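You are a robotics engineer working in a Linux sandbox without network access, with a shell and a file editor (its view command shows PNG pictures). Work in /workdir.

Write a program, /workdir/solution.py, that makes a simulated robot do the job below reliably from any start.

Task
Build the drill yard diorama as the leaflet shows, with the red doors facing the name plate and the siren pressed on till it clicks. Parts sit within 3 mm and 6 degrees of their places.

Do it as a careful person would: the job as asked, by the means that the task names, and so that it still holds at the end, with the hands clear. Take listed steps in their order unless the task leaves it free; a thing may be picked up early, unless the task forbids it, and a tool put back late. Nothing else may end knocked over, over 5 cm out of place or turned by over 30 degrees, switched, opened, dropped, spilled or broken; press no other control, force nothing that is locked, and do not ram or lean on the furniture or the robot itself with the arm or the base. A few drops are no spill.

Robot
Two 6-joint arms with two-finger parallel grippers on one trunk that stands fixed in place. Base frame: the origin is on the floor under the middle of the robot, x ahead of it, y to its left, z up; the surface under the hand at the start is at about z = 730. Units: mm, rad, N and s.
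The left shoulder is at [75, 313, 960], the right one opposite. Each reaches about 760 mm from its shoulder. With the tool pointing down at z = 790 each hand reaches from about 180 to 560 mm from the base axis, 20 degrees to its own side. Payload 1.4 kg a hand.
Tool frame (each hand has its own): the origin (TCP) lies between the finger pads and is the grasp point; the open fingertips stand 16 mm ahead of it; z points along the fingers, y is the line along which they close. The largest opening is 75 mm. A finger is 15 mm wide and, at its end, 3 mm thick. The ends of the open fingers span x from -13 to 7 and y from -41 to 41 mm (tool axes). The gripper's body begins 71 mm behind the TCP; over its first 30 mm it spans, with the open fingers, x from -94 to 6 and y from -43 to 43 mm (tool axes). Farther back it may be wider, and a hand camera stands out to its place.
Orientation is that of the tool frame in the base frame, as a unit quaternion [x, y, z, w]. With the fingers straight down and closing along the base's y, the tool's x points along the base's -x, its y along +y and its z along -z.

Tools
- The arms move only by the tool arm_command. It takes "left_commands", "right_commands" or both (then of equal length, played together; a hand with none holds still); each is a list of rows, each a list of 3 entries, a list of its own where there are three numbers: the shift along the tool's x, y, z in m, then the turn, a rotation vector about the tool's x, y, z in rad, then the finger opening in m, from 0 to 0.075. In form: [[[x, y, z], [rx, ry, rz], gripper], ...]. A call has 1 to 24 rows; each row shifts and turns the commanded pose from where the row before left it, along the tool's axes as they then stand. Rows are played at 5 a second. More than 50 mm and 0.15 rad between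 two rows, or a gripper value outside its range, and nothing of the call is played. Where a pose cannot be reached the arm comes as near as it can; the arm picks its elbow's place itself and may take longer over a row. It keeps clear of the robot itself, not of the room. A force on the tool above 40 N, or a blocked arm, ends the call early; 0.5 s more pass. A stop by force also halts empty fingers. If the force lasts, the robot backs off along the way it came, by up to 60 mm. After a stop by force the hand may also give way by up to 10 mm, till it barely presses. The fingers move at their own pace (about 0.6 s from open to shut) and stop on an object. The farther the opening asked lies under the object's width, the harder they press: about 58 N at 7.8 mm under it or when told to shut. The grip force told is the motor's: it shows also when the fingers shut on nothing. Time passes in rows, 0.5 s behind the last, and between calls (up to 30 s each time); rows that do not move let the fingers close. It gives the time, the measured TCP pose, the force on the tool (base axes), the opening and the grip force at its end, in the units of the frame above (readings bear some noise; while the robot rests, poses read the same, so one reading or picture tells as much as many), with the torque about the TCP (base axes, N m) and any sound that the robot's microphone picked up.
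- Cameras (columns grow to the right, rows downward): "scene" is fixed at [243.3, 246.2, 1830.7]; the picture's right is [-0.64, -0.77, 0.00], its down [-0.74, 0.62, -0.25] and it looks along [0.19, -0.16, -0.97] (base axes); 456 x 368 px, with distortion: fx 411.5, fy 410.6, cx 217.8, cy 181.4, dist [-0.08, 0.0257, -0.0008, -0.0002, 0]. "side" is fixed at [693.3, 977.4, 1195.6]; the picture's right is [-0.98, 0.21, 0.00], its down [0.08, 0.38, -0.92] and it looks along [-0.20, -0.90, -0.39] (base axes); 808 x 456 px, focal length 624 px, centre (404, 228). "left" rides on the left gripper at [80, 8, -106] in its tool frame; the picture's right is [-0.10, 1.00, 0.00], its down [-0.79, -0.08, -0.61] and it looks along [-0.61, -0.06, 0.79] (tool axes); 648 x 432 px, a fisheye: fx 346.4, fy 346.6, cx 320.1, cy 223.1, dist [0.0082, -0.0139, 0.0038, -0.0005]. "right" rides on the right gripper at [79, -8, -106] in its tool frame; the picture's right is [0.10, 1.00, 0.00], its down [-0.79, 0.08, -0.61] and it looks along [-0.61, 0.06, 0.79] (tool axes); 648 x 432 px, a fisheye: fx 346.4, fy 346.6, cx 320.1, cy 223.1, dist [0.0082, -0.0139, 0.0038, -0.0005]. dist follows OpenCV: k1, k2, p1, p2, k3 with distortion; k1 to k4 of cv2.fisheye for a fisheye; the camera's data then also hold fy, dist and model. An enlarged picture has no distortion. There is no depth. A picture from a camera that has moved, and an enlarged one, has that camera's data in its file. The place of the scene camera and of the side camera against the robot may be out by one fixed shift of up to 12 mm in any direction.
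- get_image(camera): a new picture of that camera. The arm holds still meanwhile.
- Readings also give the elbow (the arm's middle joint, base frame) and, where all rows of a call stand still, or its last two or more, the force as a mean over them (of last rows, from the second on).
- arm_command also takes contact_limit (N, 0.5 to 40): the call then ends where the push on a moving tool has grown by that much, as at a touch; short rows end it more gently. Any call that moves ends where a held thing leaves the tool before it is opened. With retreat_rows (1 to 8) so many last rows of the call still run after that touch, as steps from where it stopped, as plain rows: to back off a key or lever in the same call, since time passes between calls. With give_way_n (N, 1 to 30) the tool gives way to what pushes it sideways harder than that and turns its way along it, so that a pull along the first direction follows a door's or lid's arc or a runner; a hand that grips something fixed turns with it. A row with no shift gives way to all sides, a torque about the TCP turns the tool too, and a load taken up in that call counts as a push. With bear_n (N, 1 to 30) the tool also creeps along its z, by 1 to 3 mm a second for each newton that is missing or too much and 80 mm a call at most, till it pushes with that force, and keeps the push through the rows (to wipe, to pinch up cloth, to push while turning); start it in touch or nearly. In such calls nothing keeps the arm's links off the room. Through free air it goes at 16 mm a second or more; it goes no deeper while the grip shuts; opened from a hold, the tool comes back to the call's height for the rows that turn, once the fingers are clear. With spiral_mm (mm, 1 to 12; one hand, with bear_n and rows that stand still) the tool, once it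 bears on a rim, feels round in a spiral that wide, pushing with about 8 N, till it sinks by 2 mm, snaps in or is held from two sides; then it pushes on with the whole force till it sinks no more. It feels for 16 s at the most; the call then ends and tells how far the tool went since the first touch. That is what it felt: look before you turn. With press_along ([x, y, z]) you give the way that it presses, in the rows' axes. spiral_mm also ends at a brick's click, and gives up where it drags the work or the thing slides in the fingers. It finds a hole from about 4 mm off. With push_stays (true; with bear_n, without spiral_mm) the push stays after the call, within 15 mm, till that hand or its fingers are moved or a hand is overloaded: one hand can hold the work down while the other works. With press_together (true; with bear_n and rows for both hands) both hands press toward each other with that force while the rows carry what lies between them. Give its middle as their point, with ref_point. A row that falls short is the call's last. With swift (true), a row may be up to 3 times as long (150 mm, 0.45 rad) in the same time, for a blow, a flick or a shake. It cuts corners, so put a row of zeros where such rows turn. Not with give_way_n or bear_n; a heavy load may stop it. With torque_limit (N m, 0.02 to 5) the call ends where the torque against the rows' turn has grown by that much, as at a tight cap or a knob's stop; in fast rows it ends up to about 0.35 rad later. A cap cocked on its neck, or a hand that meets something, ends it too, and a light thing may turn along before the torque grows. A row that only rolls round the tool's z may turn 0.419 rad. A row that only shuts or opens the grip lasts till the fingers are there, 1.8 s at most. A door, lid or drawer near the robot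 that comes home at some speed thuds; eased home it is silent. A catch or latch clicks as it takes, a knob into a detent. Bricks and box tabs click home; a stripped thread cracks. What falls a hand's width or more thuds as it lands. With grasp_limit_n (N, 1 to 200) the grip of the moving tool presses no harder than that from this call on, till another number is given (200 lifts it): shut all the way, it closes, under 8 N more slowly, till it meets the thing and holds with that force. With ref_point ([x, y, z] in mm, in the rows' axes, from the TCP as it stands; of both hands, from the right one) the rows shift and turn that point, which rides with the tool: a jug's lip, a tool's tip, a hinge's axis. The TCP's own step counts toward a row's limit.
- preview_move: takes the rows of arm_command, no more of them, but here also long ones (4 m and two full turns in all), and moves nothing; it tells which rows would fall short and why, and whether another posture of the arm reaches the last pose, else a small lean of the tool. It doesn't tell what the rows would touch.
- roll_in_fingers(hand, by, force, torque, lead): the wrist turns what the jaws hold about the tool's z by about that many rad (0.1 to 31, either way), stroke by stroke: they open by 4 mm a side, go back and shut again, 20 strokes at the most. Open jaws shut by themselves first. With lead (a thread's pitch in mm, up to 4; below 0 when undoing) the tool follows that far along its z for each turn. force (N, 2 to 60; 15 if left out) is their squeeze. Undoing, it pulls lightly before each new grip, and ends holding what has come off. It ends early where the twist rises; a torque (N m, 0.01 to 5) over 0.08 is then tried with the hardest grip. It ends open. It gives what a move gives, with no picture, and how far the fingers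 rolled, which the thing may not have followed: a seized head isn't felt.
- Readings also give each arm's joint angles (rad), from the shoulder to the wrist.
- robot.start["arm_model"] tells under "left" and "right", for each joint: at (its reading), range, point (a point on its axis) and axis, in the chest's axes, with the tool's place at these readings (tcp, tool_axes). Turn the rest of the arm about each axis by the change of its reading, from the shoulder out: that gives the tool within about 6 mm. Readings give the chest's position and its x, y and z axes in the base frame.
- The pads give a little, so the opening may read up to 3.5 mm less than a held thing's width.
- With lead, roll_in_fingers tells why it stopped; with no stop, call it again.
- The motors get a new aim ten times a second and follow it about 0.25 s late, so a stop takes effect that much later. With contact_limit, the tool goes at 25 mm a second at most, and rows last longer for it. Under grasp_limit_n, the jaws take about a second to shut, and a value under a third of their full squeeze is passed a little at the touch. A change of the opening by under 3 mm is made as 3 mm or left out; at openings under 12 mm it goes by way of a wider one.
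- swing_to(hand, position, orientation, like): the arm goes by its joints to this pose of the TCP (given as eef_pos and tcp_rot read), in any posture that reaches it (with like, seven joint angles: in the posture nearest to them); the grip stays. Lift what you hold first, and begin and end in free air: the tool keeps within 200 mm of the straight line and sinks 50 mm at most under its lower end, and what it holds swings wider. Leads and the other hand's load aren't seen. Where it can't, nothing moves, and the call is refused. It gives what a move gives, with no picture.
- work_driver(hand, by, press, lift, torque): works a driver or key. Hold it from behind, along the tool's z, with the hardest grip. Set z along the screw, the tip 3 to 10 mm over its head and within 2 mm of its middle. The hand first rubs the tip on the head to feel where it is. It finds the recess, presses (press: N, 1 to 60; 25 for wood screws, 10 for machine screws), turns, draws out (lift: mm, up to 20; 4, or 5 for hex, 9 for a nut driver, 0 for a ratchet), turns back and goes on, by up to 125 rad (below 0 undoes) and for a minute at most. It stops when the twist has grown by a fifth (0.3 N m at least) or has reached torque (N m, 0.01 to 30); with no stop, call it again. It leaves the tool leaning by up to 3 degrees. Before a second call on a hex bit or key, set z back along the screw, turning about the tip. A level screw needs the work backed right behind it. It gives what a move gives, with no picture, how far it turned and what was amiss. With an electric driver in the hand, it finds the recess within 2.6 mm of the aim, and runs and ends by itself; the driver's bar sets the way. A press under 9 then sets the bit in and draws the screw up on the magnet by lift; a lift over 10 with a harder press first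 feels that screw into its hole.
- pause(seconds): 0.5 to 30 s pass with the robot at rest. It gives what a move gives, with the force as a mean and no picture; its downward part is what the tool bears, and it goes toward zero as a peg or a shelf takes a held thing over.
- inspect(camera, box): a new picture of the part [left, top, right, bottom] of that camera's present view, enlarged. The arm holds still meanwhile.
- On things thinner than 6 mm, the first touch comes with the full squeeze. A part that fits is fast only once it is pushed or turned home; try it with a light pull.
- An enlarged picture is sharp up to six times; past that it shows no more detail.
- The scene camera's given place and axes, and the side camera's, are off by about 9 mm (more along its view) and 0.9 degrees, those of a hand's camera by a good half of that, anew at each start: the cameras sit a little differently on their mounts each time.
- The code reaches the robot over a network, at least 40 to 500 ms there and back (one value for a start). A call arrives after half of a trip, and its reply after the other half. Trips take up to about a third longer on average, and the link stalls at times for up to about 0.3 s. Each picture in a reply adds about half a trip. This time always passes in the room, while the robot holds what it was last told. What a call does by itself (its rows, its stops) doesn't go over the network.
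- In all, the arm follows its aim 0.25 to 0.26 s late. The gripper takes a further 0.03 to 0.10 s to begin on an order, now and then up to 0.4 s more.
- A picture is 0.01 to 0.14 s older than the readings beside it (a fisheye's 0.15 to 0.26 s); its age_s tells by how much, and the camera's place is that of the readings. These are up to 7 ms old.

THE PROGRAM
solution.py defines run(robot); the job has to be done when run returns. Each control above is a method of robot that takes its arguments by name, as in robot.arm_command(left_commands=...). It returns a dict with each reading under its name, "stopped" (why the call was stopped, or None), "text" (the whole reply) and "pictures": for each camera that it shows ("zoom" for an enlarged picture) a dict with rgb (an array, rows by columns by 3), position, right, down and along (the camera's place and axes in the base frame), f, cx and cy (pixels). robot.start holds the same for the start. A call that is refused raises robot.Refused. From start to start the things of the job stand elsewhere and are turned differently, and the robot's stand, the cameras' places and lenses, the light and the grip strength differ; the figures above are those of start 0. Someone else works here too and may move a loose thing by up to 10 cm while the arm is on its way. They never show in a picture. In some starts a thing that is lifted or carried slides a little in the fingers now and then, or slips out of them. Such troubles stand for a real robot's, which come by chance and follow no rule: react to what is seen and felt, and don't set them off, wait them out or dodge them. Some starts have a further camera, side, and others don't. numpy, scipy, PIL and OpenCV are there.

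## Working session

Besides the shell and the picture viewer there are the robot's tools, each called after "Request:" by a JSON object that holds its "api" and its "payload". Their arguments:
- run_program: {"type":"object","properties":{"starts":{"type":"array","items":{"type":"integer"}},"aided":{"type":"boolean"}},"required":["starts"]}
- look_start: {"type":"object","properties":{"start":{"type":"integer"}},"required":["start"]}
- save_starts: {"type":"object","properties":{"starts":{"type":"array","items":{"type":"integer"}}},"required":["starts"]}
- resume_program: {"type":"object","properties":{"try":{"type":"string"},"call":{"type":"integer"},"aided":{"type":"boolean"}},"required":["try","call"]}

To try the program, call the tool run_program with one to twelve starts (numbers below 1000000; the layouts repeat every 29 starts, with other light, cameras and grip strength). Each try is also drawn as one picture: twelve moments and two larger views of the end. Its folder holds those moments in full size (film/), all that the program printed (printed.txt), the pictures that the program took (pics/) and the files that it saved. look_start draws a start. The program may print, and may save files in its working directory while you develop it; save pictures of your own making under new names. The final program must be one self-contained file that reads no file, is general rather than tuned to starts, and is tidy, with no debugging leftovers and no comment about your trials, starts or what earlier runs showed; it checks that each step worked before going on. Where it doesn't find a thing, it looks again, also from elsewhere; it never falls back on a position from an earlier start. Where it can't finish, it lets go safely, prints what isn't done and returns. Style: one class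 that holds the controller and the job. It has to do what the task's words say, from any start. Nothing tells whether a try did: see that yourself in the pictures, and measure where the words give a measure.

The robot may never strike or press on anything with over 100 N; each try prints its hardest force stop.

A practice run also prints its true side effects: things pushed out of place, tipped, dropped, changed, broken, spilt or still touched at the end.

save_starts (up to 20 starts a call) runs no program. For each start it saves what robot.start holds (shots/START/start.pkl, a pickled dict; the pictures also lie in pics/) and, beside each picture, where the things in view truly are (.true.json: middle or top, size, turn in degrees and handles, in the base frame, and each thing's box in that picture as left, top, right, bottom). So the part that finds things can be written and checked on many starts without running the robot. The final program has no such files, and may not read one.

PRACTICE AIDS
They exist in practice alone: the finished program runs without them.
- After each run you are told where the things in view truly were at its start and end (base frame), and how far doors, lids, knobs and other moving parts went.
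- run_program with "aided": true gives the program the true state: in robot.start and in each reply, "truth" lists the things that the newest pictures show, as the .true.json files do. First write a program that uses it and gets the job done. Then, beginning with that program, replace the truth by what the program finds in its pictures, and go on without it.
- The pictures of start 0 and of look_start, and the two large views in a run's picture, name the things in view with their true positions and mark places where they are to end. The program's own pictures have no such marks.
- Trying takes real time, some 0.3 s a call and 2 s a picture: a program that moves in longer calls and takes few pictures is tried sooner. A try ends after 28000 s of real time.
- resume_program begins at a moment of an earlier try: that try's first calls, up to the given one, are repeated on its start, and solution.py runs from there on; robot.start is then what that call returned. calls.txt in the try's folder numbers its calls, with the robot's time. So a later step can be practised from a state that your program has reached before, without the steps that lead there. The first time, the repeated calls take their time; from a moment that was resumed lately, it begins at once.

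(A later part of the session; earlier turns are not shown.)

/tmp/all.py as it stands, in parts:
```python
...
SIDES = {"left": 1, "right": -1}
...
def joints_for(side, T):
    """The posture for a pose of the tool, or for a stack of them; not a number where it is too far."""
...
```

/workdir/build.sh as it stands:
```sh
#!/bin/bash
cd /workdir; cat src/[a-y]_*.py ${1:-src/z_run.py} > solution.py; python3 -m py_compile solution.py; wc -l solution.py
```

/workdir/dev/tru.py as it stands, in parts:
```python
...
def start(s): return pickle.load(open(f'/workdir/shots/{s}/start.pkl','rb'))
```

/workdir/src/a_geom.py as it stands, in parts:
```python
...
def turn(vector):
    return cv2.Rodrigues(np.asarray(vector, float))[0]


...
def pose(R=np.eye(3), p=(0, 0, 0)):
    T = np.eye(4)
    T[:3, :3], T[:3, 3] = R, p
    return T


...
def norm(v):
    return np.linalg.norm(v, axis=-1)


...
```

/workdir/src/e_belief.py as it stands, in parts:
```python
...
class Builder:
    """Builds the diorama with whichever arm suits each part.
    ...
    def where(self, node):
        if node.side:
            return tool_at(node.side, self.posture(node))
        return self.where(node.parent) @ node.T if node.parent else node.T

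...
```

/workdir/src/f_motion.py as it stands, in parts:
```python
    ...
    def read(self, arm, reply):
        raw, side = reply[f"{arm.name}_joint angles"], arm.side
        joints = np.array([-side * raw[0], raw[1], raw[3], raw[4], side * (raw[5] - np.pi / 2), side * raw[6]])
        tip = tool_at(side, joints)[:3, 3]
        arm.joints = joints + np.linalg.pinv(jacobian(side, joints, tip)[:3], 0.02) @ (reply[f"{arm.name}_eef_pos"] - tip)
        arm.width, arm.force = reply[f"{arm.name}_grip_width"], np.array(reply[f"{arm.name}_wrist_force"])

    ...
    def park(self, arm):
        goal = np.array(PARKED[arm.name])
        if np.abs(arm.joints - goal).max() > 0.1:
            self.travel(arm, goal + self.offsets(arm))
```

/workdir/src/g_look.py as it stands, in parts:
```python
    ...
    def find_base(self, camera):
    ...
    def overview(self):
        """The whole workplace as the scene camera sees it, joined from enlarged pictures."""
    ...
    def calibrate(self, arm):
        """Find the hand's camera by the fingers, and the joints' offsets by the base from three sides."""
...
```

```bash
cd /workdir; cat src/e_belief.py src/f_motion.py src/g_look.py; cat dev/tail_collect.py dev/rec.py dev/lib.py
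```

```text
# ---------------------------------------------------------------- the job

JOINT_OFFSETS = np.array([0.8, 2, 2, 2.4, 0.8, 2.4]) * DEG  # how far a joint may lie from its reading
JOINT_PLAY = np.array([0.12, 0.12, 0.14, 0.16, 0.14, 0.25]) * DEG  # the part of that which changes with each move
FRICTION = np.array([6, 16, 11, 11, 11, 11]) / 1000  # how far a joint trails its command
JERK = np.array([1.5, 3, 4, 2.5, 2.5, 2.5]) / 1000  # how exactly it stops
PARKED = {"left": (0.6, -0.36, 2.2, 1.3, 0, -0.8), "right": (-0.1, -0.36, 2.2, 1.3, 0, -0.8)}
WORKPLACE = (470, 270)  # half the length and width of the area around the board in which parts are sought


class Builder:
    """Builds the diorama with whichever arm suits each part.

    Arms, cameras and things are nodes, each with a pose in its parent's frame. One Kalman filter holds the
    doubt about them all, so every picture both places the things and corrects the arms' readings.
    """

    def __init__(self, robot):
        self.robot = robot
        self.nodes, self.doubt = [], np.zeros((0, 0))
        self.arms = [self.add_arm(name) for name in SIDES]
        self.scene = self.add_camera("scene", None, spread(12, 0.7))
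        self.trunk = self.add_thing(TRUNK, known=True)
        self.board = self.add_thing(BOARD)
        self.table, self.base = self.add_thing(TABLE, self.board), self.add_thing(BASE, self.board)
        self.leaflet = self.add_thing(LEAFLET)
        self.parts = [self.add_thing(sort)
                      for sort in (BUTT, SHELL, ROOF, STOREY, STOREY, STOREY, DECK, SIREN, POST, POST)]

    # ------------------------------------------------------------ what is where

    def add_node(self, doubt, parent=None, **traits):
        slot = slice(len(self.doubt), len(self.doubt) + len(doubt))
        self.doubt = block_diag(self.doubt, doubt)
        self.nodes.append(Bag(**{"T": np.eye(4), "side": 0, "sort": None, **traits}, slot=slot, parent=parent))
        return self.nodes[-1]

    def add_arm(self, name):
        arm = self.add_node(np.diag(np.r_[JOINT_OFFSETS, JOINT_PLAY] ** 2), name=name, side=SIDES[name],
                            errors=np.zeros(12), lead=np.array([-FRICTION, FRICTION]), opening=75.0, load=None)
        self.read(arm, self.robot.start)
        arm.command = arm.joints
        arm.camera = self.add_camera(name, arm, spread(4.6, 0.4))
        return arm

    def add_camera(self, name, arm, doubt):
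        lens = view_of(self.robot.start["pictures"][name])
        T = inv(tool_at(arm.side, arm.joints)) @ lens.T if arm else lens.T
        return self.add_node(doubt, arm, name=name, lens=lens, T=T, mount=T)

    def add_thing(self, sort, parent=None, known=False):
        return self.add_node(spread(0.01, 0.001), parent, sort=sort, plain=sort, known=known, seat=None,
                             faces=np.zeros((4, 3)), hints=[])

    def posture(self, arm):
        return arm.joints + arm.errors[:6] + arm.errors[6:]

    def where(self, node):
        if node.side:
            return tool_at(node.side, self.posture(node))
        return self.where(node.parent) @ node.T if node.parent else node.T

    def move_node(self, node, T, doubt, parent=None):
        """Believe a thing to be at the pose T, with a doubt of its own given in the room's axes."""
        frame = self.where(parent) if parent else np.eye(4)
        axes = np.kron(np.eye(2), frame[:3, :3])
        node.T, node.parent, node.known = inv(frame) @ T, parent, True
        self.doubt[node.slot], self.doubt[:, node.slot] = 0, 0
        self.doubt[node.slot, node.slot] = axes.T @ doubt @ axes

    def loosen(self, node, mm, degrees):
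        self.doubt[node.slot, node.slot] += spread(mm, degrees)

    def slopes(self, node, pivot):
        """How a node's pose, as a twist about the pivot, depends on all the filter's unknowns."""
        slopes = self.slopes(node.parent, pivot) if node.parent else np.zeros((6, len(self.doubt)))
        if node.side:
            slopes[:, node.slot] = np.tile(jacobian(node.side, self.posture(node), pivot), 2)
        else:
            R = self.where(node.parent)[:3, :3] if node.parent else np.eye(3)
            slopes[:, node.slot] = np.block([[R, skew(self.where(node)[:3, 3] - pivot) @ R], [0 * R, R]])
        return slopes

    def correct(self, slopes, twist, information):
        """Take in a fit whose prior was the filter's own doubt."""
        gain = self.doubt @ slopes.T
        prior = slopes @ gain
        change = gain @ np.linalg.solve(prior, twist)
        self.doubt -= gain @ information @ np.linalg.inv(np.eye(6) + prior @ information) @ gain.T
        self.doubt = (self.doubt + self.doubt.T) / 2
        for node in self.nodes:
            if node.side:
                node.errors += change[node.slot]
            else:
                node.T = about(node.T[:3, 3], change[node.slot]) @ node.T

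    def things(self, *without):
        return [node for node in self.nodes if node.sort and node.known and not any(node is n for n in without)]

    def obstacles(self, *without):
        return [(thing.sort, self.where(thing)) for thing in self.things(*without)]

    def scenery(self, camera, *without):
        """All that may show in a camera's picture, as forms with poses."""
        forms = [(sort.form, T) for sort, T in self.obstacles(*without)]
        arm = camera.parent
        return forms + [(fingers(round(arm.width)), self.where(arm))] if arm else forms

    # ------------------------------------------------------------ moving

    def read(self, arm, reply):
        raw, side = reply[f"{arm.name}_joint angles"], arm.side
        joints = np.array([-side * raw[0], raw[1], raw[3], raw[4], side * (raw[5] - np.pi / 2), side * raw[6]])
        tip = tool_at(side, joints)[:3, 3]
        arm.joints = joints + np.linalg.pinv(jacobian(side, joints, tip)[:3], 0.02) @ (reply[f"{arm.name}_eef_pos"] - tip)
        arm.width, arm.force = reply[f"{arm.name}_grip_width"], np.array(reply[f"{arm.name}_wrist_force"])

    def send(self, arm, commands, **options):
        """Play commanded postures, in as many rows and calls as they need. Returns the replies' text."""
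        postures = [arm.command]
        for goal in commands:
            step = twist_between(*tool_at(arm.side, np.array([postures[-1], goal])))
            postures += list(np.linspace(postures[-1], goal, int(max(norm(step[:3]) / 46, norm(step[3:]) / 0.14)) + 2)[1:])
        poses = tool_at(arm.side, np.array(postures))
        rows = [[(T[:3, 3] / 1000).tolist(), turn_of(T).tolist(), arm.opening / 1000] for T in inv(poses[:-1]) @ poses[1:]]
        text = ""
        for first in range(0, len(rows), 24):
            before = arm.joints
            reply = self.robot.arm_command(**{f"{arm.name}_commands": rows[first:first + 24]}, **options)
            self.read(arm, reply)
            self.shake(arm, np.abs(arm.joints - before))
            arm.command = arm.joints if reply["stopped"] else postures[min(first + 24, len(rows))]
            text += reply["text"]
            if reply["stopped"]:
                raise RuntimeError(f"the {arm.name} arm was stopped: {reply['stopped']}")
        return text

    def shake(self, arm, travel):
        """The farther a joint has moved, the less of what was known about its play still holds."""
        keep = np.exp(-travel / (travel + 0.01) * 0.5 - travel / 0.3)
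        play = np.arange(arm.slot.start + 6, arm.slot.stop)
        arm.errors[6:] *= keep
        self.doubt[play] *= keep[:, None]
        self.doubt[:, play] *= keep
        self.doubt[play, play] += (1 - keep**2) * JOINT_PLAY**2

    def follow(self, arm, path, pace=36, free=True, **options):
        """Go along true postures, at so many mm a row, each joint led by as much as its friction holds it back."""
        path = np.vstack([self.posture(arm), path])
        poses = tool_at(arm.side, path)
        steps = np.array([twist_between(A, B) for A, B in zip(poses, poses[1:])])
        way = np.r_[0, np.cumsum(np.maximum(norm(steps[:, :3]), 280 * norm(steps[:, 3:])) + 1e-6)]
        count = int(way[-1] / pace + 2.2)
        marks = np.cumsum(np.minimum(np.minimum(np.arange(count) + 1.0, count - np.arange(count) - 0.3), 2.2))
        goals = np.array([np.interp(marks / marks[-1] * way[-1], way, angles) for angles in path.T]).T
        goals += arm.joints - path[0]
        senses = np.sign(np.diff(goals, axis=0, prepend=[arm.joints]).round(5))
        commands = goals + arm.lead.mean(0) + senses * (arm.lead[1] - arm.lead[0]) / 2
        text = self.send(arm, [*commands, commands[-1]], **options)
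        if free:
            missed = 0.6 * np.clip(goals[-1] - arm.joints, -0.015, 0.015)
            arm.lead += np.array([senses[-1] < 0, senses[-1] > 0]) * missed
            arm.lead = np.clip(arm.lead, np.outer([-2.5, -0.5], FRICTION), np.outer([0.5, 2.5], FRICTION))
        return text

    def line(self, arm, T, pace=14, **options):
        """Take the tool straight to a pose."""
        start = self.where(arm)
        count = int(norm(T[:3, 3] - start[:3, 3]) / 8) + 2
        path = joints_for(arm.side, np.array([blend(start, T, share) for share in np.linspace(0, 1, count)[1:]]))
        if np.isnan(path).any():
            raise RuntimeError(f"the {arm.name} arm does not reach that far")
        self.follow(arm, np.clip(path - self.offsets(arm), LOW, HIGH) + self.offsets(arm), pace, **options)

    def offsets(self, arm):
        return self.posture(arm) - arm.joints

    def nudge(self, arm, node, goal, point, slack):
        """The joint steps that best bring a point of the tool or its load to its goal, and the present miss.

        A joint that starts to move stops inexactly, so those that are not needed stay stuck.
        slack is the miss that does not matter, in mm and degrees: across, up, in tilt and about z.
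        """
        now = self.where(node) @ shift(point)
        weights = 1 / np.array([slack[0], slack[0], slack[1], slack[2] * DEG, slack[2] * DEG, slack[3] * DEG])
        miss = twist_between(now, goal @ shift(point)) * weights
        slopes = jacobian(arm.side, self.posture(arm), now[:3, 3]) * weights[:, None]
        options = []
        for used in itertools.product((0, 1), repeat=6):
            columns = slopes * used
            step = np.linalg.solve(columns.T @ columns + 30 * np.eye(6), columns.T @ miss)
            step = np.clip(arm.joints + step, np.minimum(LOW, arm.joints), np.maximum(HIGH, arm.joints)) - arm.joints
            options.append((((miss - slopes @ step) ** 2).sum() + ((columns * JERK) ** 2).sum(), step))
        return min(options, key=lambda option: option[0])[1], norm(miss)

    def home_in(self, arm, node, goal, point, slack, tries=4):
        """Nudge till the miss is within the slack. Returns how many nudges that took."""
        for done in range(tries):
            step, miss = self.nudge(arm, node, goal, point, slack)
            if miss < 1.2 or not step.any():
                return done
            self.follow(arm, self.posture(arm) + step, pace=8)
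        return tries

    def grip(self, arm, opening, **options):
        """Open or shut the fingers with the arm at ease."""
        arm.opening = opening
        self.send(arm, [arm.joints + arm.lead.mean(0)] * 3, **options)

    def gaps(self, arm, postures, hand, obstacles):
        """For each posture, the gap between the arm and the obstacles or the other arm at its parking place."""
        points, radii = arm_balls(arm.side, postures, hand)
        other = next(other for other in self.arms if other is not arm)
        return gap_to(obstacles + [(PARKED_HAND, tool_at(other.side, np.array(PARKED[other.name])))], points, radii)

    def raised(self, arm, joints, z):
        """A posture like the given one with the tool at least so high, drawn in or leant as far as that takes."""
        T = tool_at(arm.side, joints)
        if z <= T[2, 3]:
            return joints
        out, across = spin(Z, joints[0])[:3, :2].T
        changes = list(itertools.product((0, 20, 45, 80, 130, -40), (0, 12, 25, 40)))
        poses = np.array([about(T[:3, 3], np.r_[Z * (z - T[2, 3]) - out * back, -across * lean * DEG]) @ T
                          for back, lean in changes])
        postures = joints_for(arm.side, poses)
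        costs = 0.2 * strain(postures - self.offsets(arm)) + np.abs(changes) @ (1 / 50, 1 / 15)
        return postures[costs.argmin()] if np.isfinite(costs.min()) else joints

    def travel(self, arm, goal, opening=None):
        """Go to a posture by the lowest way that keeps the arm and its load clear of everything."""
        for other in self.arms:
            if other is not arm and self.board.known:
                self.park(other)
        opening = arm.opening if opening is None else opening
        hand = hand_balls(*((arm.width,) * 2 if arm.load else sorted((arm.width, opening))))
        if arm.load:
            hand = np.r_[hand, np.pad(at(arm.load.T, arm.load.sort.skin), ((0, 0), (0, 1)))]
        start, obstacles = self.posture(arm), self.obstacles(arm.load)
        ends = tool_at(arm.side, np.array([start, goal]))[:, :3, 3]
        ways = []
        for rise in (None, 0, 25, 50, 85, 130, 190):
            stops = [start, goal]
            if rise is not None:
                z = min(ends[:, 2].max() + rise, ends[:, 2].min() + 260)
                stops[1:1] = self.raised(arm, start, z), self.raised(arm, goal, z)
            path = np.vstack([np.linspace(a, b, int(np.abs(b - a).max() / 0.025) + 2) for a, b in zip(stops, stops[1:])])
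            gaps = self.gaps(arm, path, hand, obstacles)
            away = norm(tool_at(arm.side, path)[:, None, :2, 3] - ends[:, :2])
            wanted = np.minimum((gaps[[0, -1]] - 2 + 0.2 * away).min(1), 18)
            ways.append(((gaps - wanted).min(), (gaps - np.minimum(wanted, 5)).min(), path))
            if ways[-1][0] >= 0:
                break
        _, spare, path = max(ways, key=lambda way: min(way[0], 0) + 3 * min(way[1], 0))
        if spare < -2:
            raise RuntimeError(f"the {arm.name} arm has no free way")
        arm.opening = opening
        self.follow(arm, path)

    def park(self, arm):
        goal = np.array(PARKED[arm.name])
        if np.abs(arm.joints - goal).max() > 0.1:
            self.travel(arm, goal + self.offsets(arm))

    # ------------------------------------------------------------ looking

    def picture(self, camera, points=None):
        """A new picture, enlarged on the points if there are any."""
        if points is None:
            picture = self.robot.get_image(camera=camera.name)["pictures"][camera.name]
        else:
            camera.lens.T = self.where(camera)
            pixels, size = project(camera.lens, points), np.array(camera.lens.rgb.shape[1::-1])
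            half = np.minimum(max(np.ptp(pixels, axis=0).max() / 2, size[0] / 12), size / 2)
            middle = np.clip((pixels.min(0) + pixels.max(0)) / 2, half, size - half)
            picture = self.enlarged(camera, middle, half)
< truncated lines 276-295 >
        result = fit(view, [(form, T)], others, pivot, slopes @ self.doubt @ slopes.T + spread(0.02, 0.005))
        good = result.match >= least and result.edges >= 12
        if good and node.sort and node.sort.width:
            shown, colours = agreement(view, node.sort, result.motion @ T, others)
            good = shown > 0.15 and colours > 0.45
        if good:
            information = result.information @ np.linalg.inv(np.eye(6) + spread(0.15, 0.1) @ result.information)
            self.correct(slopes, result.twist, information)
            view.T = self.where(camera)
        return good

    def observe(self, view, camera, thing):
        others = self.scenery(camera, thing)
        good = self.take_in(view, camera, thing, thing.sort.form, others, 0.27)
        if good and (thing.sort is STOREY or thing.sort is SHELL):
            self.read_faces(view, thing, others)
        return good

    def look(self, camera, *subjects, points=None):
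        """Take a picture and fit what it shows. Returns the picture and, for each subject, whether it is there."""
        view = self.picture(camera, points)
        return view, self.study(view, camera, *subjects)

    def study(self, view, camera, *subjects):
        if self.board.known:
            forms = self.scenery(camera)
            balance(view, forms, next(k for k, (form, _) in enumerate(forms) if form is BOARD.form))
            camera.lens.cast = view.cast
        for thing in (self.base, self.board):
            if not any(thing is subject for subject in subjects):
                self.observe(view, camera, thing)
        there = [self.observe(view, camera, subject) for subject in subjects]
        for part in self.things(*subjects):
            if part.sort.width and inside(view, project(view, at(self.where(part), part.sort.middle)), 5):
                self.observe(view, camera, part)
        return there

    def read_faces(self, view, part, others):
        """Weigh each wall in view as bare, with a window or with doors, by how red it is."""
        T, eye = self.where(part), view.T[:3, 3]
        half = part.sort.form.high[:2].round()
        across = (-5.5, 5.5) if part.sort is STOREY else (-28, -14, 14, 28)
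        for face in (0, 1, 2, 3) if part.sort is STOREY else (0, 2):
            wall = T @ spin(Z, face * np.pi / 2) @ shift(0, -half[1 - face % 2], 0)
            spots = at(wall, [(x + dx, -0.2, z) for x in across for dx in (-2, 0, 2) for z in range(19, 34, 2)])
            rays, distance = unit(spots - eye), norm(spots - eye)
            facing = (rays @ wall[:3, 1]).mean()
            shown = (cast(others, eye, rays)[0] > distance) & inside(view, project(view, spots), 2)
            if facing > 0.17 and shown.mean() > 0.45:
                red = np.median(seen_tints(view, spots[None, shown], 0.5)[0, :, 1])
                weight = min(1, facing * 25 * view.f[0] / distance.mean() / 14) ** 2
                part.faces[face] += weight * np.minimum(((red - np.array([0.62, 0.0, 1.15])) / 0.16) ** 2, 9)

    def identify(self, part):
        """Tell a storey's sort, or the side of the doors, once the walls seen so far leave no doubt."""
        bare, window, door = part.faces.T
        if part.sort is SHELL:
            options = [(door[k] + bare[2 - k], HOUSE, k) for k in (0, 2)]
        elif part.sort is STOREY:
            options = [(bare.sum() - bare[k] + door[k], GROUND, k) for k in range(4)] + [(window.sum(), WINDOW, 0)]
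        else:
            return True
        (least, sort, face), second = sorted(options, key=lambda option: option[0])[:2]
        if second[0] - least > 6:
            part.sort, part.T = sort, part.T @ spin(Z, face * np.pi / 2)
        return part.sort is sort

    def vantages(self, arm, target, distances):
        """Free postures that have a point in the hand camera's view, and what each costs."""
        poses = [shift(target) @ spin(Z, yaw * DEG) @ spin(Y, -lean * DEG) @ DOWN @ shift(aside, 0, -distance)
                 for yaw in range(-165, 180, 15) for lean in (-15, 0, 15, 30) for aside in (0, 70) for distance in distances]
        postures = joints_for(arm.side, np.array(poses))
        costs = strain(postures - self.offsets(arm))
        postures, costs = postures[costs < 1], costs[costs < 1]
        free = self.gaps(arm, postures, hand_balls(75, 75), self.obstacles()) > 38
        return postures[free], costs[free] + 0.1 * np.abs(postures[free] - self.posture(arm)).max(1)

    def walk_round(self, part):
        """Look at the walls of a part that have not been seen yet."""
        T = self.where(part)
        middle, options = at(T, part.sort.middle), []
        normals = np.array([(T @ spin(Z, face * np.pi / 2))[:3, 1] for face in range(4)])
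        unseen = np.exp(-np.ptp(part.faces, axis=1) / 4) * ((1, 1, 1, 1) if part.sort is STOREY else (1, 0, 1, 0))
        for arm in self.arms:
            postures, costs = self.vantages(arm, middle, (110, 170))
            eyes = at(tool_at(arm.side, postures), arm.camera.T[:3, 3])
            facing = unit(middle - 28 * normals - eyes[:, None])[..., None, :] @ normals[..., None]
            clear = np.array([cast(self.scenery(self.scene, part), middle, unit(eye - middle)[None])[2][0] < 0 for eye in eyes])
            gains = np.clip((facing[..., 0, 0] - 0.17) / 0.25, 0, 1) @ unseen * clear
            options += [(gain - 0.3 * cost + 0.05 * np.random.random(), arm, posture)
                        for gain, cost, posture in zip(gains, costs, postures)]
        if not options:
            raise RuntimeError(f"no hand gets near the {part.sort.name}")
        _, arm, posture = max(options, key=lambda option: option[0])
        self.travel(arm, posture, 75)
        self.check(arm, part)

    def check(self, arm, part):
        """Look closely at a loose part; where it has gone, seek it nearby."""
        self.loosen(part, 3, 4)
        if self.look(arm.camera, part, points=self.around(part, 40))[1][0]:
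            return
        centre = self.where(part)[:3, 3]
        self.lose(part)
        self.search(self.look(arm.camera)[0], arm.camera, centre, 150)
        if not part.known:
            raise RuntimeError(f"the {part.sort.name} is not where it was")

    def lose(self, part):
        part.hints = [self.where(part)] + part.hints[:2]
        part.known, part.seat, part.parent = False, None, None
        if part.sort is not WINDOW:
            part.sort, part.faces = part.plain, np.zeros((4, 3))

    def level_at(self, point):
        """The point on the table, the board or the base that lies over or under a point."""
        ground = [(thing.sort.form, self.where(thing)) for thing in (self.table, self.board, self.base)]
        top = np.r_[point[:2], TABLE_Z + 100]
        return top - Z * min(cast(ground, top, -Z[None])[0][0], 100)

    def rate(self, view, sort, T, others):
        """Fit a guess. Returns how well it then explains the picture, and the pose."""
        result = fit(view, [(sort.form, T)], others, T[:3, 3], spread((3, 3, 4), (6, 6, 7)), 160)
        shown, colours = agreement(view, sort, result.motion @ T, others)
        return result.match * colours**2 * min(1, shown / 0.6), result.motion @ T

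    def search(self, view, camera, centre, half, lying=True):
        """Find missing parts in a picture, within so far of a centre."""
        ground = [(thing.sort.form, self.where(thing)) for thing in (self.table, self.board, self.base)]
        for ways in (slice(0, 1), slice(1, None))[:1 + lying]:
            missing, others = [part for part in self.parts if not part.known], self.scenery(camera)
            known = [(form, T) for form, T in others if not any(form is flat for flat, _ in ground)]
            found = []
            for sort in {id(part.sort): part.sort for part in missing}.values():
                poses = [T for part in missing if part.sort is sort for T in part.hints]
                level = np.r_[centre[:2], TABLE_Z + BOARD_HEIGHT + sort.middle[2]]
                for spot in patches(view, sort, level, half, known, 4 + 4 * (sort.key == BRICK)):
                    drawn = [guess for rest in sort.rests[ways]
                             for guess in guesses(view, sort, rest, self.level_at(spot), max(0.7 * sort.radius, 12), ground)]
                    poses += [T for score, T in sorted(drawn, key=lambda guess: -guess[0])[:3] if score > 0.3]
                found += [(*self.rate(view, sort, T, others), sort) for T in poses]
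            for score, T, sort in sorted(found, key=lambda item: -item[0]):
                part = next((part for part in missing if part.sort is sort and not part.known), None)
                crowded = gap_to(self.obstacles(self.board, self.table), at(T, sort.skin * 0.7 + sort.middle * 0.3)[None])[0] < 0
                if part and score > 0.16 and not crowded:
                    self.move_node(part, T, spread(4, 5))
                    self.observe(view, camera, part)

    def find_base(self, camera):
        view = self.picture(camera)
        centre = np.array([460, 0, TABLE_Z + BOARD_HEIGHT])
        ground = [(BOARD.form, shift(460, 0, TABLE_Z) @ spin(Z, -np.pi / 2))]
        fits = [(fit(view, [(BASE.form, T)], self.scenery(camera), T[:3, 3], spread((8, 8, 3), (0.5, 0.5, 6))), T)
                for _, T in guesses(view, BASE, BASE.rests[0], centre, (200, 300), ground, 5)]
        result, T = max(fits, key=lambda pair: pair[0].match)
        T = result.motion @ T
        T = shift(*T[:2, 3], TABLE_Z) @ spin(Z, np.arctan2(T[1, 0], T[0, 0]))
        self.move_node(self.board, T, spread((25, 25, 2), (0.1, 0.1, 2)))
        self.move_node(self.base, T @ shift(0, 0, BOARD_HEIGHT), spread((1.5, 1.5, 0.1), (0.03, 0.03, 0.4)), self.board)
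        self.table.known = True
        if not self.look(camera, self.base, points=self.around(self.base, 70))[1][0]:
            self.board.known = self.base.known = self.table.known = False

    def overview(self):
        """The whole workplace as the scene camera sees it, joined from enlarged pictures."""
        for arm in self.arms:
            self.park(arm)
        whole = self.picture(self.scene)
        size = np.array(whole.rgb.shape[1::-1])
        area = at(self.where(self.board), level_grid(Z * 30, WORKPLACE, 30).reshape(-1, 3))
        pixels = project(whole, area)
        pixels = pixels[inside(whole, pixels)]
        half = size / 2 / np.clip(0.9 * norm(area - whole.T[:3, 3]).mean() / whole.f[0], 1, 6)
        counts = np.ceil(np.ptp(pixels, axis=0) / (1.9 * half)).astype(int)
        middles = [(pixels.min(0) + pixels.max(0)) / 2 + (np.array(index) - (counts - 1) / 2) * 1.9 * half
                   for index in np.ndindex(*counts)]
        view = mosaic(whole, [view_of(self.enlarged(self.scene, np.clip(middle, half, size - half), half))
                              for middle in middles if (abs(pixels - middle) < half * 0.85).all(1).any()])
        self.study(view, self.scene)
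        return view

    def calibrate(self, arm):
        """Find the hand's camera by the fingers, and the joints' offsets by the base from three sides."""
        target, taken = at(self.where(self.base), (-70 * arm.side, 0, BASE_HEIGHT)), []
        for _ in range(3):
            postures, costs = self.vantages(arm, target, (130, 190))
            if not len(postures):
                return
            spans = [norm((postures - other) * (3, 2, 2, 2, 2, 1)) for other in taken]
            taken.append(postures[((np.min(spans, 0) if taken else abs(postures[:, 5])) - 2 * costs).argmax()])
            self.travel(arm, taken[-1], 75)
            view = self.picture(arm.camera)
            self.take_in(view, arm.camera, arm, fingers(round(arm.width)), self.scenery(self.scene), 0.25)
            self.study(view, arm.camera)
            self.search(view, arm.camera, target, 260, lying=False)



def run(robot):
    import sys; sys.path.insert(0,'/workdir/dev')
    import rec, time
    t0=time.time(); r=rec.Rec(robot); b=Builder(r)
    b.search=lambda *a,**k:None
    for arm in b.arms: b.park(arm)
    b.find_base(b.scene)
    print('base',b.base.known,b.where(b.base)[:3,3].round())
    if not b.base.known: return
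    b.overview()
    for arm in b.arms: b.calibrate(arm)
    print('base',b.where(b.base)[:3,3].round(1),'real %d sim %d'%(time.time()-t0,r.time))
"""Recording proxy and replay for development."""
import pickle, time, numpy as np, zlib
class Rec:
    def __init__(s,robot):
        s.r=robot; s.start=robot.start; s.Refused=robot.Refused; s.f=open('log.pk','wb'); s.n=0; s.time=0; s.truth={}; s.put(('start',None,robot.start))
    def put(s,x):
        pickle.dump(zlib.compress(pickle.dumps(x),1),s.f); s.f.flush()
        s.time=x[2].get('time',s.time); s.last=x[2]
    def __getattr__(s,name):
        def call(**k):
            r=getattr(s.r,name)(**k); s.n+=1; s.put((name,k,r)); return r
        return call
def load(d):
    f=open(d+'/log.pk','rb'); L=[]
    while True:
        try: L.append(pickle.loads(zlib.decompress(pickle.load(f))))
        except EOFError: return L
import sys,glob,pickle,time
sys.path.insert(0,'/workdir/dev')
exec(compile(''.join(open(f).read() for f in sorted(glob.glob('/workdir/src/[a-y]_*.py'))),'/tmp/all.py','exec'))
open('/tmp/all.py','w').write(''.join(open(f).read() for f in sorted(glob.glob('/workdir/src/[a-y]_*.py'))))
from mont import mont
import kin,tru
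np.set_printoptions(precision=2,suppress=True,linewidth=170)
def overlay(view,things,others=(),crop=None,up=1,gamma=.8,size=600):
    e=edge_points(view,list(things),list(others),1,4000)
    im=(255*(view.rgb/255.)**gamma).astype('u1'); u=project(view,e.points)
    if crop and len(u):
        c=(u.min(0)+u.max(0))/2; h=(u.max(0)-u.min(0)).max()*crop/2
        k=size/(2*h); M=np.array([[k,0,size/2-k*c[0]],[0,k,size/2-k*c[1]]])
        im=cv2.warpAffine(im,M,(size,size),flags=cv2.INTER_CUBIC); u=u*k+M[:,2]
    elif up>1:
        im=cv2.resize(im,None,fx=up,fy=up,interpolation=cv2.INTER_CUBIC); u=(u+.5)*up-.5
    for p in u: cv2.circle(im,(int(p[0]*16),int(p[1]*16)),10,(0,255,255),-1,cv2.LINE_AA,4)
    return im
def render(view,things,k=2):
    h,w=view.rgb.shape[:2]; px=np.stack(np.meshgrid(np.arange(0,w,k),np.arange(0,h,k)),-1)
    r=rays_through(view,px).reshape(-1,3)
    return np.vstack([cast(things,view.T[:3,3],r[i:i+20000])[1] for i in range(0,len(r),20000)]).reshape(px.shape[0],-1,3).astype('u1')
NAMES={'tower ground storey':GROUND,'tower window storey':WINDOW,'tower roof deck':DECK,'model pump house':HOUSE,'pump house roof':ROOF,'model water butt':BUTT,'model lantern post':POST,'model siren':SIREN,'diorama base':BASE}
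def world(truth):
    out=[]
    for t in truth:
        if t['name'] in NAMES:
            k=NAMES[t['name']]; R=spin(Z,t['yaw']*DEG)
            if t['tilt']>45: R=R@spin(X,t['tilt']*DEG)
            out.append((k,shift(t['centre'])@R@shift(-k.middle)))
    B=[T for n,T in out if n is BASE][0]@shift(0,0,-9)
    return out+[(BOARD,B),(TABLE,B)]
```

```bash
cd /workdir; sed -n 1,40p src/g_look.py; cat dev/tru.py dev/kin.py dev/mont.py dev/plot.py; ls runs; ls shots/0 shots/0/pics
```

```text
    # ------------------------------------------------------------ looking

    def picture(self, camera, points=None):
        """A new picture, enlarged on the points if there are any."""
        if points is None:
            picture = self.robot.get_image(camera=camera.name)["pictures"][camera.name]
        else:
            camera.lens.T = self.where(camera)
            pixels, size = project(camera.lens, points), np.array(camera.lens.rgb.shape[1::-1])
            half = np.minimum(max(np.ptp(pixels, axis=0).max() / 2, size[0] / 12), size / 2)
            middle = np.clip((pixels.min(0) + pixels.max(0)) / 2, half, size - half)
            picture = self.enlarged(camera, middle, half)
        view, arm = view_of(picture), camera.parent
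        if arm:
            joints = joints_for(arm.side, view.T @ inv(camera.mount))
            arm.joints = joints if np.abs(joints - arm.joints).max() < 0.05 else arm.joints
        view.T, view.cast = self.where(camera), camera.lens.cast
        return view

    def enlarged(self, camera, middle, half):
        frame = [int(round(edge)) for edge in (*(middle - half), *(middle + half))]
        return self.robot.inspect(camera=camera.name, box=frame)["pictures"]["zoom"]

    def around(self, thing, margin):
        low, high = thing.sort.form.low - margin, thing.sort.form.high + margin
        return at(self.where(thing), list(itertools.product(*zip(low, high))))

    def take_in(self, view, camera, node, form, others, least):
        """Fit a node's form in a picture and, if at least so much of it matches, believe the fit."""
        view.T, T = self.where(camera), self.where(node)
        pivot = T[:3, 3]
        slopes = self.slopes(node, pivot) - self.slopes(camera, pivot)
        result = fit(view, [(form, T)], others, pivot, slopes @ self.doubt @ slopes.T + spread(0.02, 0.005))
        good = result.match >= least and result.edges >= 12
        if good and node.sort and node.sort.width:
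            shown, colours = agreement(view, node.sort, result.motion @ T, others)
            good = shown > 0.15 and colours > 0.45
        if good:
            information = result.information @ np.linalg.inv(np.eye(6) + spread(0.15, 0.1) @ result.information)
            self.correct(slopes, result.twist, information)
import json,pickle,numpy as np
def truth(s):
    th={}
    for c in ['scene','side','left','right']:
        try: t=json.load(open(f'/workdir/shots/{s}/pics/000_{c}.true.json'))
        except: continue
        for x in t['things']:
            th[(x['name'],tuple(x['centre']))]=x
    return [th[k] for k in sorted(th)]
def start(s): return pickle.load(open(f'/workdir/shots/{s}/start.pkl','rb'))
import numpy as np, pickle
from scipy.spatial.transform import Rotation as Rot
J=[0,1,3,4,5,6]
def rv(v): return Rot.from_rotvec(v).as_matrix()
def rx(a): return rv([a,0,0])
def ry(a): return rv([0,a,0])
def rz(a): return rv([0,0,a])
def pose(R=np.eye(3),p=(0,0,0)):
    T=np.eye(4);T[:3,:3]=R;T[:3,3]=p;return T
def inv(T): return pose(T[:3,:3].T,-T[:3,:3].T@T[:3,3])
DOWN=np.diag([-1.,1,-1])
SG={'left':1,'right':-1}
FORE=np.hypot(245,60); KINK=np.arctan2(60,245)
LO=np.array([-2.58,-1.53,0.30,-1.536,-1.536,-2.059]); HI=np.array([2.58,2.05,3.05,1.536,1.536,2.059])
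def canon(h,q):
    q=np.array(q)[J]; s=SG[h]
    return np.array([-s*q[0],q[1],q[2],q[3],s*(q[4]-np.pi/2),s*q[5]])
def fk(h,a):
    T=pose(rz(a[0]),(60,300*SG[h],960))@pose(ry(a[1]),(20,0,0))@pose(ry(a[2]-np.pi/2),(0,0,264))@pose(ry(a[3]-np.pi/2),(245,0,60))
    return T@pose(rx(a[4]),(0,0,-74))@pose(rz(a[5]))@pose(DOWN,(-44,0,-166.3))
def ik(h,T):
    R=T[:3,:3];W=T[:3,3]-44*R[:,0]-166.3*R[:,2]-np.array([60,300*SG[h],960])
    yaw=np.arctan2(W[1],W[0]); M=rz(-yaw)@R@DOWN
    pitch=np.arctan2(M[0,2],M[2,2]); roll=-np.arcsin(M[1,2]); spin=np.arctan2(M[1,0],M[1,1])
    r=np.hypot(W[0],W[1])-20+74*np.sin(pitch); z=W[2]+74*np.cos(pitch)
    c=(r*r+z*z-264**2-FORE**2)/(2*264*FORE)
    if abs(c)>1: return None
    b=np.arccos(c); q2=np.arctan2(r,z)-np.arctan2(FORE*np.sin(b),264+FORE*c); q3=b+KINK
    a=np.array([yaw,q2,q3,pitch-q2-q3+np.pi,roll,spin])
    return a if (a>=LO).all() and (a<=HI).all() else None
def read(r,h): return pose(Rot.from_quat(r[h+'_tcp_rot']).as_matrix(),r[h+'_eef_pos'])
def step(A,B):
    D=inv(A)@B; return D[:3,3],Rot.from_matrix(D[:3,:3]).as_rotvec()
class Rig:
    def __init__(s,robot):
        s.r=robot; s.last=robot.start; s.cmd={h:read(s.last,h) for h in SG}; s.grip={h:75. for h in SG}; s.log=[('start',None,robot.start)]
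    def call(s,name,**k):
        r=getattr(s.r,name)(**k)
        if 'time' in r: s.last=r
        s.log.append((name,dict(k,cmd={h:s.cmd[h].copy() for h in SG}),r)); return r
    def play(s,paths,**k):
        n=max(len(p) for p in paths.values())
        for i in range(0,n,24):
            a={}
            for h,p in paths.items():
                rows=[]
                for j in range(i,min(n,i+24)):
                    T=p[min(j,len(p)-1)]; d,w=step(s.cmd[h],T); s.cmd[h]=T
                    rows.append([list(d/1000),list(w),s.grip[h]/1000])
                a[h+'_commands']=rows
            r=s.call('arm_command',**a,**k)
            if r['stopped']:
                print('stopped',r['stopped'])
                for h in paths: s.cmd[h]=read(r,h)
                break
        return r
    def jpath(s,h,T,mm=48,rad=.145):
        a=ik(h,s.cmd[h]);b=ik(h,T)
        if b is None or a is None: print('no ik',h,T[:3,3]); return [s.cmd[h]]
        n=1
        while True:
            P=[fk(h,a+(b-a)*t) for t in np.linspace(0,1,n+1)]
            if all(np.linalg.norm(d)<mm and np.linalg.norm(w)<rad for d,w in (step(x,y) for x,y in zip(P,P[1:]))): return P[1:]
            n+=1
    def lpath(s,h,T,mm=40,rad=.12):
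        A=s.cmd[h];d,w=step(A,T);n=int(max(np.linalg.norm(d)/mm,np.linalg.norm(w)/rad))+1
        return [A@pose(rv(w*t),d*t) for t in np.linspace(0,1,n+1)[1:]]
    def go(s,hold=1,**t):
        P={h:s.jpath(h,T) for h,T in t.items()}
        n=max(len(p) for p in P.values())+hold
        return s.play({h:p+[p[-1]]*(n-len(p)) for h,p in P.items()})
    def save(s): pickle.dump(s.log,open('log.pkl','wb'))
def tool(p,yaw=0,tilt=0,roll=0): return pose(rz(np.radians(yaw))@ry(-np.radians(tilt))@rx(np.radians(roll))@DOWN,p)
def project(c,P):
    X=(np.asarray(P)-c['position'])@np.array([c['right'],c['down'],c['along']]).T
    x=X[...,:2]/X[...,2:];r=np.linalg.norm(x,axis=-1,keepdims=True)
    if c.get('model')=='fisheye':
        t=np.arctan(r);k=c['dist'];x=x/r*t*(1+k[0]*t**2+k[1]*t**4+k[2]*t**6+k[3]*t**8)
    elif 'dist' in c:
        k=c['dist'];x=x*(1+k[0]*r**2+k[1]*r**4)
    return x*[c['f'],c.get('fy',c['f'])]+[c['cx'],c['cy']]
from PIL import Image, ImageDraw
import numpy as np
def mont(ims,path,cols=3,w=640,gamma=1,labels=None):
    ims=[Image.fromarray((255*(m/255.)**gamma).astype('u1')) for m in ims]
    ims=[m.resize((w,int(m.height*w/m.width)),Image.LANCZOS) for m in ims]
    h=max(m.height for m in ims)
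    W=Image.new('RGB',(w*cols,h*((len(ims)+cols-1)//cols)))
    for i,m in enumerate(ims):
        if labels: ImageDraw.Draw(m).text((3,3),str(labels[i]),fill=(255,255,0))
        W.paste(m,((i%cols)*w,(i//cols)*h))
    W.save(path)
import numpy as np, cv2
def panel(series,w=300,h=240,lines=True):
    im=np.full((h,w,3),255,'u1'); A=np.vstack([np.c_[x,y] for x,y in series]); lo,hi=A.min(0),A.max(0); hi=hi+1e-9
    f=lambda p:((p-lo)/(hi-lo)*[w-20,-(h-30)]+[10,h-15]).astype(int)
    z=f(np.zeros(2)); cv2.line(im,(int(z[0]),0),(int(z[0]),h),(200,200,200)); cv2.line(im,(0,int(z[1])),(w,int(z[1])),(200,200,200))
    for (x,y),c in zip(series,[(200,0,0),(0,0,220),(0,150,0),(150,0,150)]*9):
        P=f(np.c_[x,y])
        if lines: cv2.polylines(im,[P.astype(np.int32)],False,c)
        for p in P: cv2.circle(im,(int(p[0]),int(p[1])),2,c,-1)
    cv2.putText(im,'x %.3g..%.3g y %.3g..%.3g'%(lo[0],hi[0],lo[1],hi[1]),(2,11),0,.42,(0,0,0)); cv2.rectangle(im,(0,0),(w-1,h-1),(0,0,0)); return im
003_start0
004_start0
005_start1
005_start14
005_start5
006_start14
006_start2
007_start0
007_start14
008_start14
shots/0:
pics
start.pkl

shots/0/pics:
000_left.json
000_left.png
000_left.true.json
000_right.json
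000_right.png
000_right.true.json
000_scene.json
000_scene.png
000_scene.true.json
000_side.json
000_side.png
000_side.true.json
```

View /workdir/start0/pics/000_scene.png

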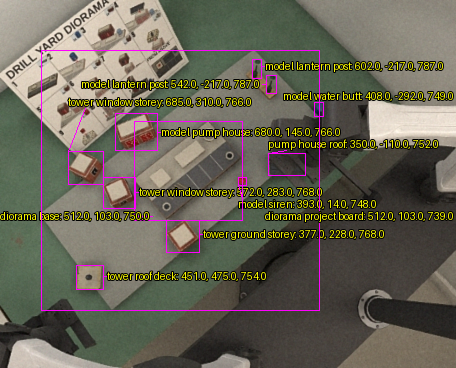

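View /workdir/start0/pics/000_side.png

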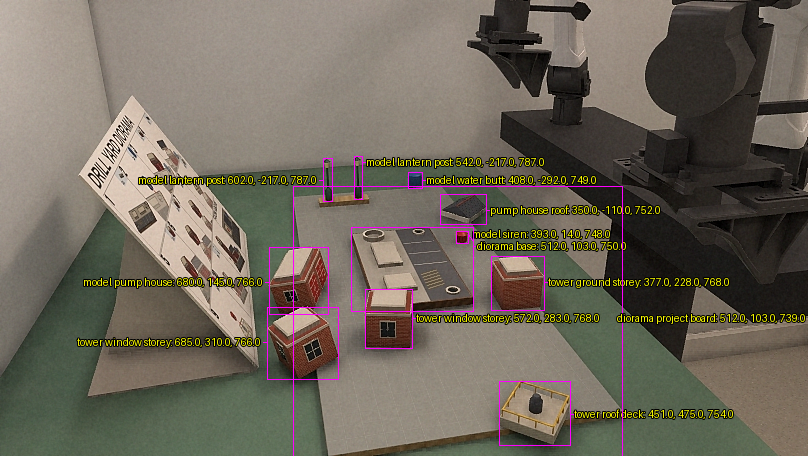

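```bash
cd /workdir; ./build.sh dev/tail_collect.py; cat > /tmp/smoke.py <<'E'
exec(open('/workdir/dev/lib.py').read())
class Fake:
    def __init__(s,k):
        s.start=tru.start(k); s.cur=dict(s.start); s.cmd={h:kin.read(s.start,h) for h in SIDES}
    def arm_command(s,**k):
        for h in SIDES:
            if h+'_commands' in k:
                for d,w,g in k[h+'_commands']:
                    assert norm(np.array(d))<=.05 and norm(np.array(w))<=.15
                    s.cmd[h]=s.cmd[h]@pose(turn(w),np.array(d)*1000)
                a=joints_for(SIDES[h],s.cmd[h]); sg=SIDES[h]
                s.cur[h+'_joint angles']=[-sg*a[0],a[1],0,a[2],a[3],a[4]*sg+np.pi/2,sg*a[5]]
                s.cur[h+'_eef_pos']=s.cmd[h][:3,3].copy()
                print(h,len(k[h+'_commands']),s.cmd[h][:3,3],a)
        s.cur['stopped']=None; s.cur['text']=''
        return s.cur
    def get_image(s,camera): return s.start
    def inspect(s,camera,box): print('inspect',box); return {'pictures':{'zoom':s.start['pictures'][camera]}}
b=Builder(Fake(0))
for arm in b.arms: b.park(arm)
b.find_base(b.scene); print(b.base.known,b.where(b.base)[:3,3])
b.overview()
for arm in b.arms: b.calibrate(arm)
E
time python3 /tmp/smoke.py
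```

```text
1208 solution.py
left 8 [166.93 408.25 958.25] [ 0.59 -0.38  2.21  1.29 -0.01 -0.81]
right 10 [ 211.74 -282.28  959.49] [-0.1  -0.38  2.21  1.29  0.01 -0.81]
inspect [90, 73, 281, 263]
True [517.36 113.65 739.46]
inspect [0, 112, 183, 260]
inspect [0, 220, 183, 368]
inspect [97, 0, 280, 148]
inspect [97, 112, 280, 260]
inspect [97, 220, 280, 368]
inspect [271, 0, 454, 148]
inspect [271, 112, 454, 260]
left 18 [517.7  182.73 879.52] [-0.35  0.81  1.09  1.24  0.01 -1.75]
left 18 [393.28 216.1  832.15] [-0.24  0.17  2.32  0.12 -0.01 -0.  ]
left 13 [450.16  75.55 828.83] [-0.62  0.84  1.24  1.13  0.53  1.69]
left 17 [163.95 409.15 959.3 ] [ 0.6  -0.36  2.2   1.3  -0.   -0.8 ]
right 16 [364.84  85.98 878.79] [ 0.99  0.81  1.1   1.05 -0.51 -1.21]
right 18 [ 512.84 -114.67  880.61] [0.3  0.82 1.07 1.09 0.5  1.24]
right 11 [426.36 -35.81 880.04] [ 0.57  0.4   1.83  0.32  0.12 -0.09]
real	0m13.804s
user	0m20.953s
sys	0m0.498s
```

Request:
{"api": "run_program", "payload": {"starts": [0,1,3,4], "aided": true}}

```text
start 0: the program ran to its end; ended at 41 s after 25 calls; force stops 0; side effects: none; picture: runs/009_start0/film.png
truly, at the start (base frame, mm): tower ground storey middle [377.0, 228.0, 768.0], turned -3.0 degrees; tower window storey middle [572.0, 283.0, 768.0], turned 165.0 degrees; tower window storey middle [685.0, 310.0, 766.0], turned -157.0 degrees; tower roof deck middle [451.0, 475.0, 754.0], turned -131.0 degrees; model pump house middle [680.0, 145.0, 766.0], turned -108.0 degrees; pump house roof middle [350.0, -110.0, 752.0], turned -128.0 degrees; model water butt middle [408.0, -292.0, 749.0], turned -163.0 degrees; model lantern post middle [542.0, -217.0, 787.0], turned -90.0 degrees; model lantern post middle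 [602.0, -217.0, 787.0], turned -90.0 degrees; model siren middle [393.0, 14.0, 748.0], turned -132.0 degrees; diorama base middle [512.0, 103.0, 750.0], turned -90.0 degrees; diorama project board middle [512.0, 103.0, 739.0], turned -90.0 degrees
truly, at the end (base frame, mm): tower ground storey middle [377.0, 228.0, 768.0], turned -3.0 degrees; tower window storey middle [572.0, 283.0, 768.0], turned 165.0 degrees; tower window storey middle [685.0, 310.0, 766.0], turned -157.0 degrees; tower roof deck middle [451.0, 475.0, 754.0], turned -131.0 degrees; model pump house middle [680.0, 145.0, 766.0], turned -108.0 degrees; pump house roof middle [350.0, -110.0, 752.0], turned -128.0 degrees; model water butt middle [408.0, -292.0, 749.0], turned -163.0 degrees; model lantern post middle [542.0, -217.0, 787.0], turned -90.0 degrees; model lantern post middle [602.0, -217.0, 787.0], turned -90.0 degrees; model siren middle [393.0, 14.0, 748.0], turned -132.0 degrees; diorama base middle [512.0, 103.0, 750.0], turned -90.0 degrees; diorama project board middle [512.0, 103.0, 739.0], turned -90.0 degrees; diorama leaflet middle [848.0, 109.0, 863.0], turned -87.0 degrees
base True [516. 110. 740.]
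base [508.  116.3 736.2] real 89 sim 40

start 1: the program ran to its end; ended at 7 s after 4 calls; force stops 0; side effects: none; picture: runs/009_start1/film.png
truly, at the start (base frame, mm): tower ground storey middle [257.0, 185.0, 768.0], turned 71.0 degrees; tower window storey middle [561.0, 152.0, 768.0], turned -160.0 degrees; tower window storey middle [495.0, 482.0, 768.0], turned 134.0 degrees; tower roof deck middle [323.0, 388.0, 754.0], turned 29.0 degrees; model pump house middle [569.0, -72.0, 767.0], turned 81.0 degrees; pump house roof middle [332.0, -140.0, 752.0], turned 157.0 degrees; model water butt middle [347.0, -303.0, 744.0], turned -180.0 degrees; model lantern post middle [442.0, -217.0, 787.0], turned -90.0 degrees; model lantern post middle [502.0, -217.0, 787.0], turned -90.0 degrees; model siren middle [292.0, -56.0, 748.0], turned 154.0 degrees; diorama base middle [412.0, 103.0, 750.0], turned -90.0 degrees; diorama project board middle [412.0, 103.0, 739.0], turned -90.0 degrees; diorama leaflet middle [728.0, 52.0, 863.0], turned -90.0 degrees
truly, at the end (base frame, mm): tower ground storey middle [257.0, 185.0, 768.0], turned 71.0 degrees; tower window storey middle [561.0, 152.0, 768.0], turned -160.0 degrees; tower window storey middle [495.0, 482.0, 768.0], turned 134.0 degrees; tower roof deck middle [323.0, 388.0, 754.0], turned 29.0 degrees; model pump house middle [569.0, -72.0, 767.0], turned 81.0 degrees; pump house roof middle [332.0, -140.0, 752.0], turned 157.0 degrees; model water butt middle [347.0, -303.0, 744.0], turned -180.0 degrees; model lantern post middle [442.0, -217.0, 787.0], turned -90.0 degrees; model lantern post middle [502.0, -217.0, 787.0], turned -90.0 degrees; model siren middle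 [292.0, -56.0, 748.0], turned 154.0 degrees
base False [418. 126. 739.]

start 3: the program ran to its end; ended at 49 s after 25 calls; force stops 0; side effects: none; picture: runs/009_start3/film.png
truly, at the start (base frame, mm): tower ground storey middle [367.0, 245.0, 768.0], turned 140.0 degrees; tower window storey middle [486.0, 325.0, 768.0], turned 23.0 degrees; tower window storey middle [649.0, 397.0, 768.0], turned -76.0 degrees; tower roof deck middle [392.0, 419.0, 754.0], turned -164.0 degrees; model pump house middle [713.0, -180.0, 763.0], turned 113.0 degrees; pump house roof middle [517.0, -112.0, 752.0], turned -90.0 degrees; model water butt middle [366.0, -198.0, 758.0], turned 156.0 degrees; model lantern post middle [542.0, -217.0, 787.0], turned -90.0 degrees; model lantern post middle [602.0, -217.0, 787.0], turned -90.0 degrees; model siren middle [417.0, -68.0, 748.0], turned 35.0 degrees; diorama base middle [512.0, 103.0, 750.0], turned -90.0 degrees; diorama project board middle [512.0, 103.0, 739.0], turned -90.0 degrees
truly, at the end (base frame, mm): tower ground storey middle [367.0, 245.0, 768.0], turned 140.0 degrees; tower window storey middle [486.0, 325.0, 768.0], turned 23.0 degrees; tower window storey middle [649.0, 397.0, 768.0], turned -76.0 degrees; tower roof deck middle [392.0, 419.0, 754.0], turned -164.0 degrees; model pump house middle [713.0, -180.0, 763.0], turned 113.0 degrees; pump house roof middle [517.0, -112.0, 752.0], turned -90.0 degrees; model water butt middle [366.0, -198.0, 758.0], turned 156.0 degrees; model lantern post middle [542.0, -217.0, 787.0], turned -90.0 degrees; model lantern post middle [602.0, -217.0, 787.0], turned -90.0 degrees; model siren middle [417.0, -68.0, 748.0],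 turned 35.0 degrees; diorama base middle [512.0, 103.0, 750.0], turned -90.0 degrees; diorama project board middle [512.0, 103.0, 739.0], turned -90.0 degrees; diorama leaflet middle [850.0, 124.0, 863.0], turned -103.0 degrees
base True [498. 101. 739.]
base [518.2 104.2 735.2] real 103 sim 48

start 4: the program ran to its end; ended at 43 s after 25 calls; force stops 0; side effects: none; picture: runs/009_start4/film.png
truly, at the start (base frame, mm): tower ground storey middle [343.0, 222.0, 768.0], turned -92.0 degrees; tower window storey middle [639.0, 161.0, 765.0], turned -114.0 degrees; tower window storey middle [609.0, 420.0, 768.0], turned 111.0 degrees; tower roof deck middle [380.0, 459.0, 754.0], turned 61.0 degrees; model pump house middle [482.0, -301.0, 763.0], turned 6.0 degrees; pump house roof middle [413.0, -99.0, 752.0], turned 58.0 degrees; model water butt middle [348.0, -208.0, 758.0], turned 165.0 degrees; model lantern post middle [492.0, -217.0, 787.0], turned -90.0 degrees; model lantern post middle [552.0, -217.0, 787.0], turned -90.0 degrees; model siren middle [285.0, -104.0, 740.0], turned -89.0 degrees; diorama base middle [462.0, 103.0, 750.0], turned -90.0 degrees; diorama project board middle [462.0, 103.0, 739.0], turned -90.0 degrees
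truly, at the end (base frame, mm): tower ground storey middle [343.0, 222.0, 768.0], turned -92.0 degrees; tower window storey middle [639.0, 161.0, 765.0], turned -114.0 degrees; tower window storey middle [609.0, 420.0, 768.0], turned 111.0 degrees; tower roof deck middle [380.0, 459.0, 754.0], turned 61.0 degrees; model pump house middle [482.0, -301.0, 763.0], turned 6.0 degrees; pump house roof middle [413.0, -99.0, 752.0], turned 58.0 degrees; model water butt middle [348.0, -208.0, 758.0], turned 165.0 degrees; model lantern post middle [492.0, -217.0, 787.0], turned -90.0 degrees; model lantern post middle [552.0, -217.0, 787.0], turned -90.0 degrees; model siren middle [285.0, -104.0, 740.0], turned -89.0 degrees; diorama base middle [462.0, 103.0, 750.0], turned -90.0 degrees; diorama project board middle [462.0, 103.0, 739.0], turned -90.0 degrees; diorama leaflet middle [781.0, 115.0, 863.0], turned -90.0 degrees
base True [457. 105. 739.]
base [463.2  93.  737.5] real 93 sim 42
```

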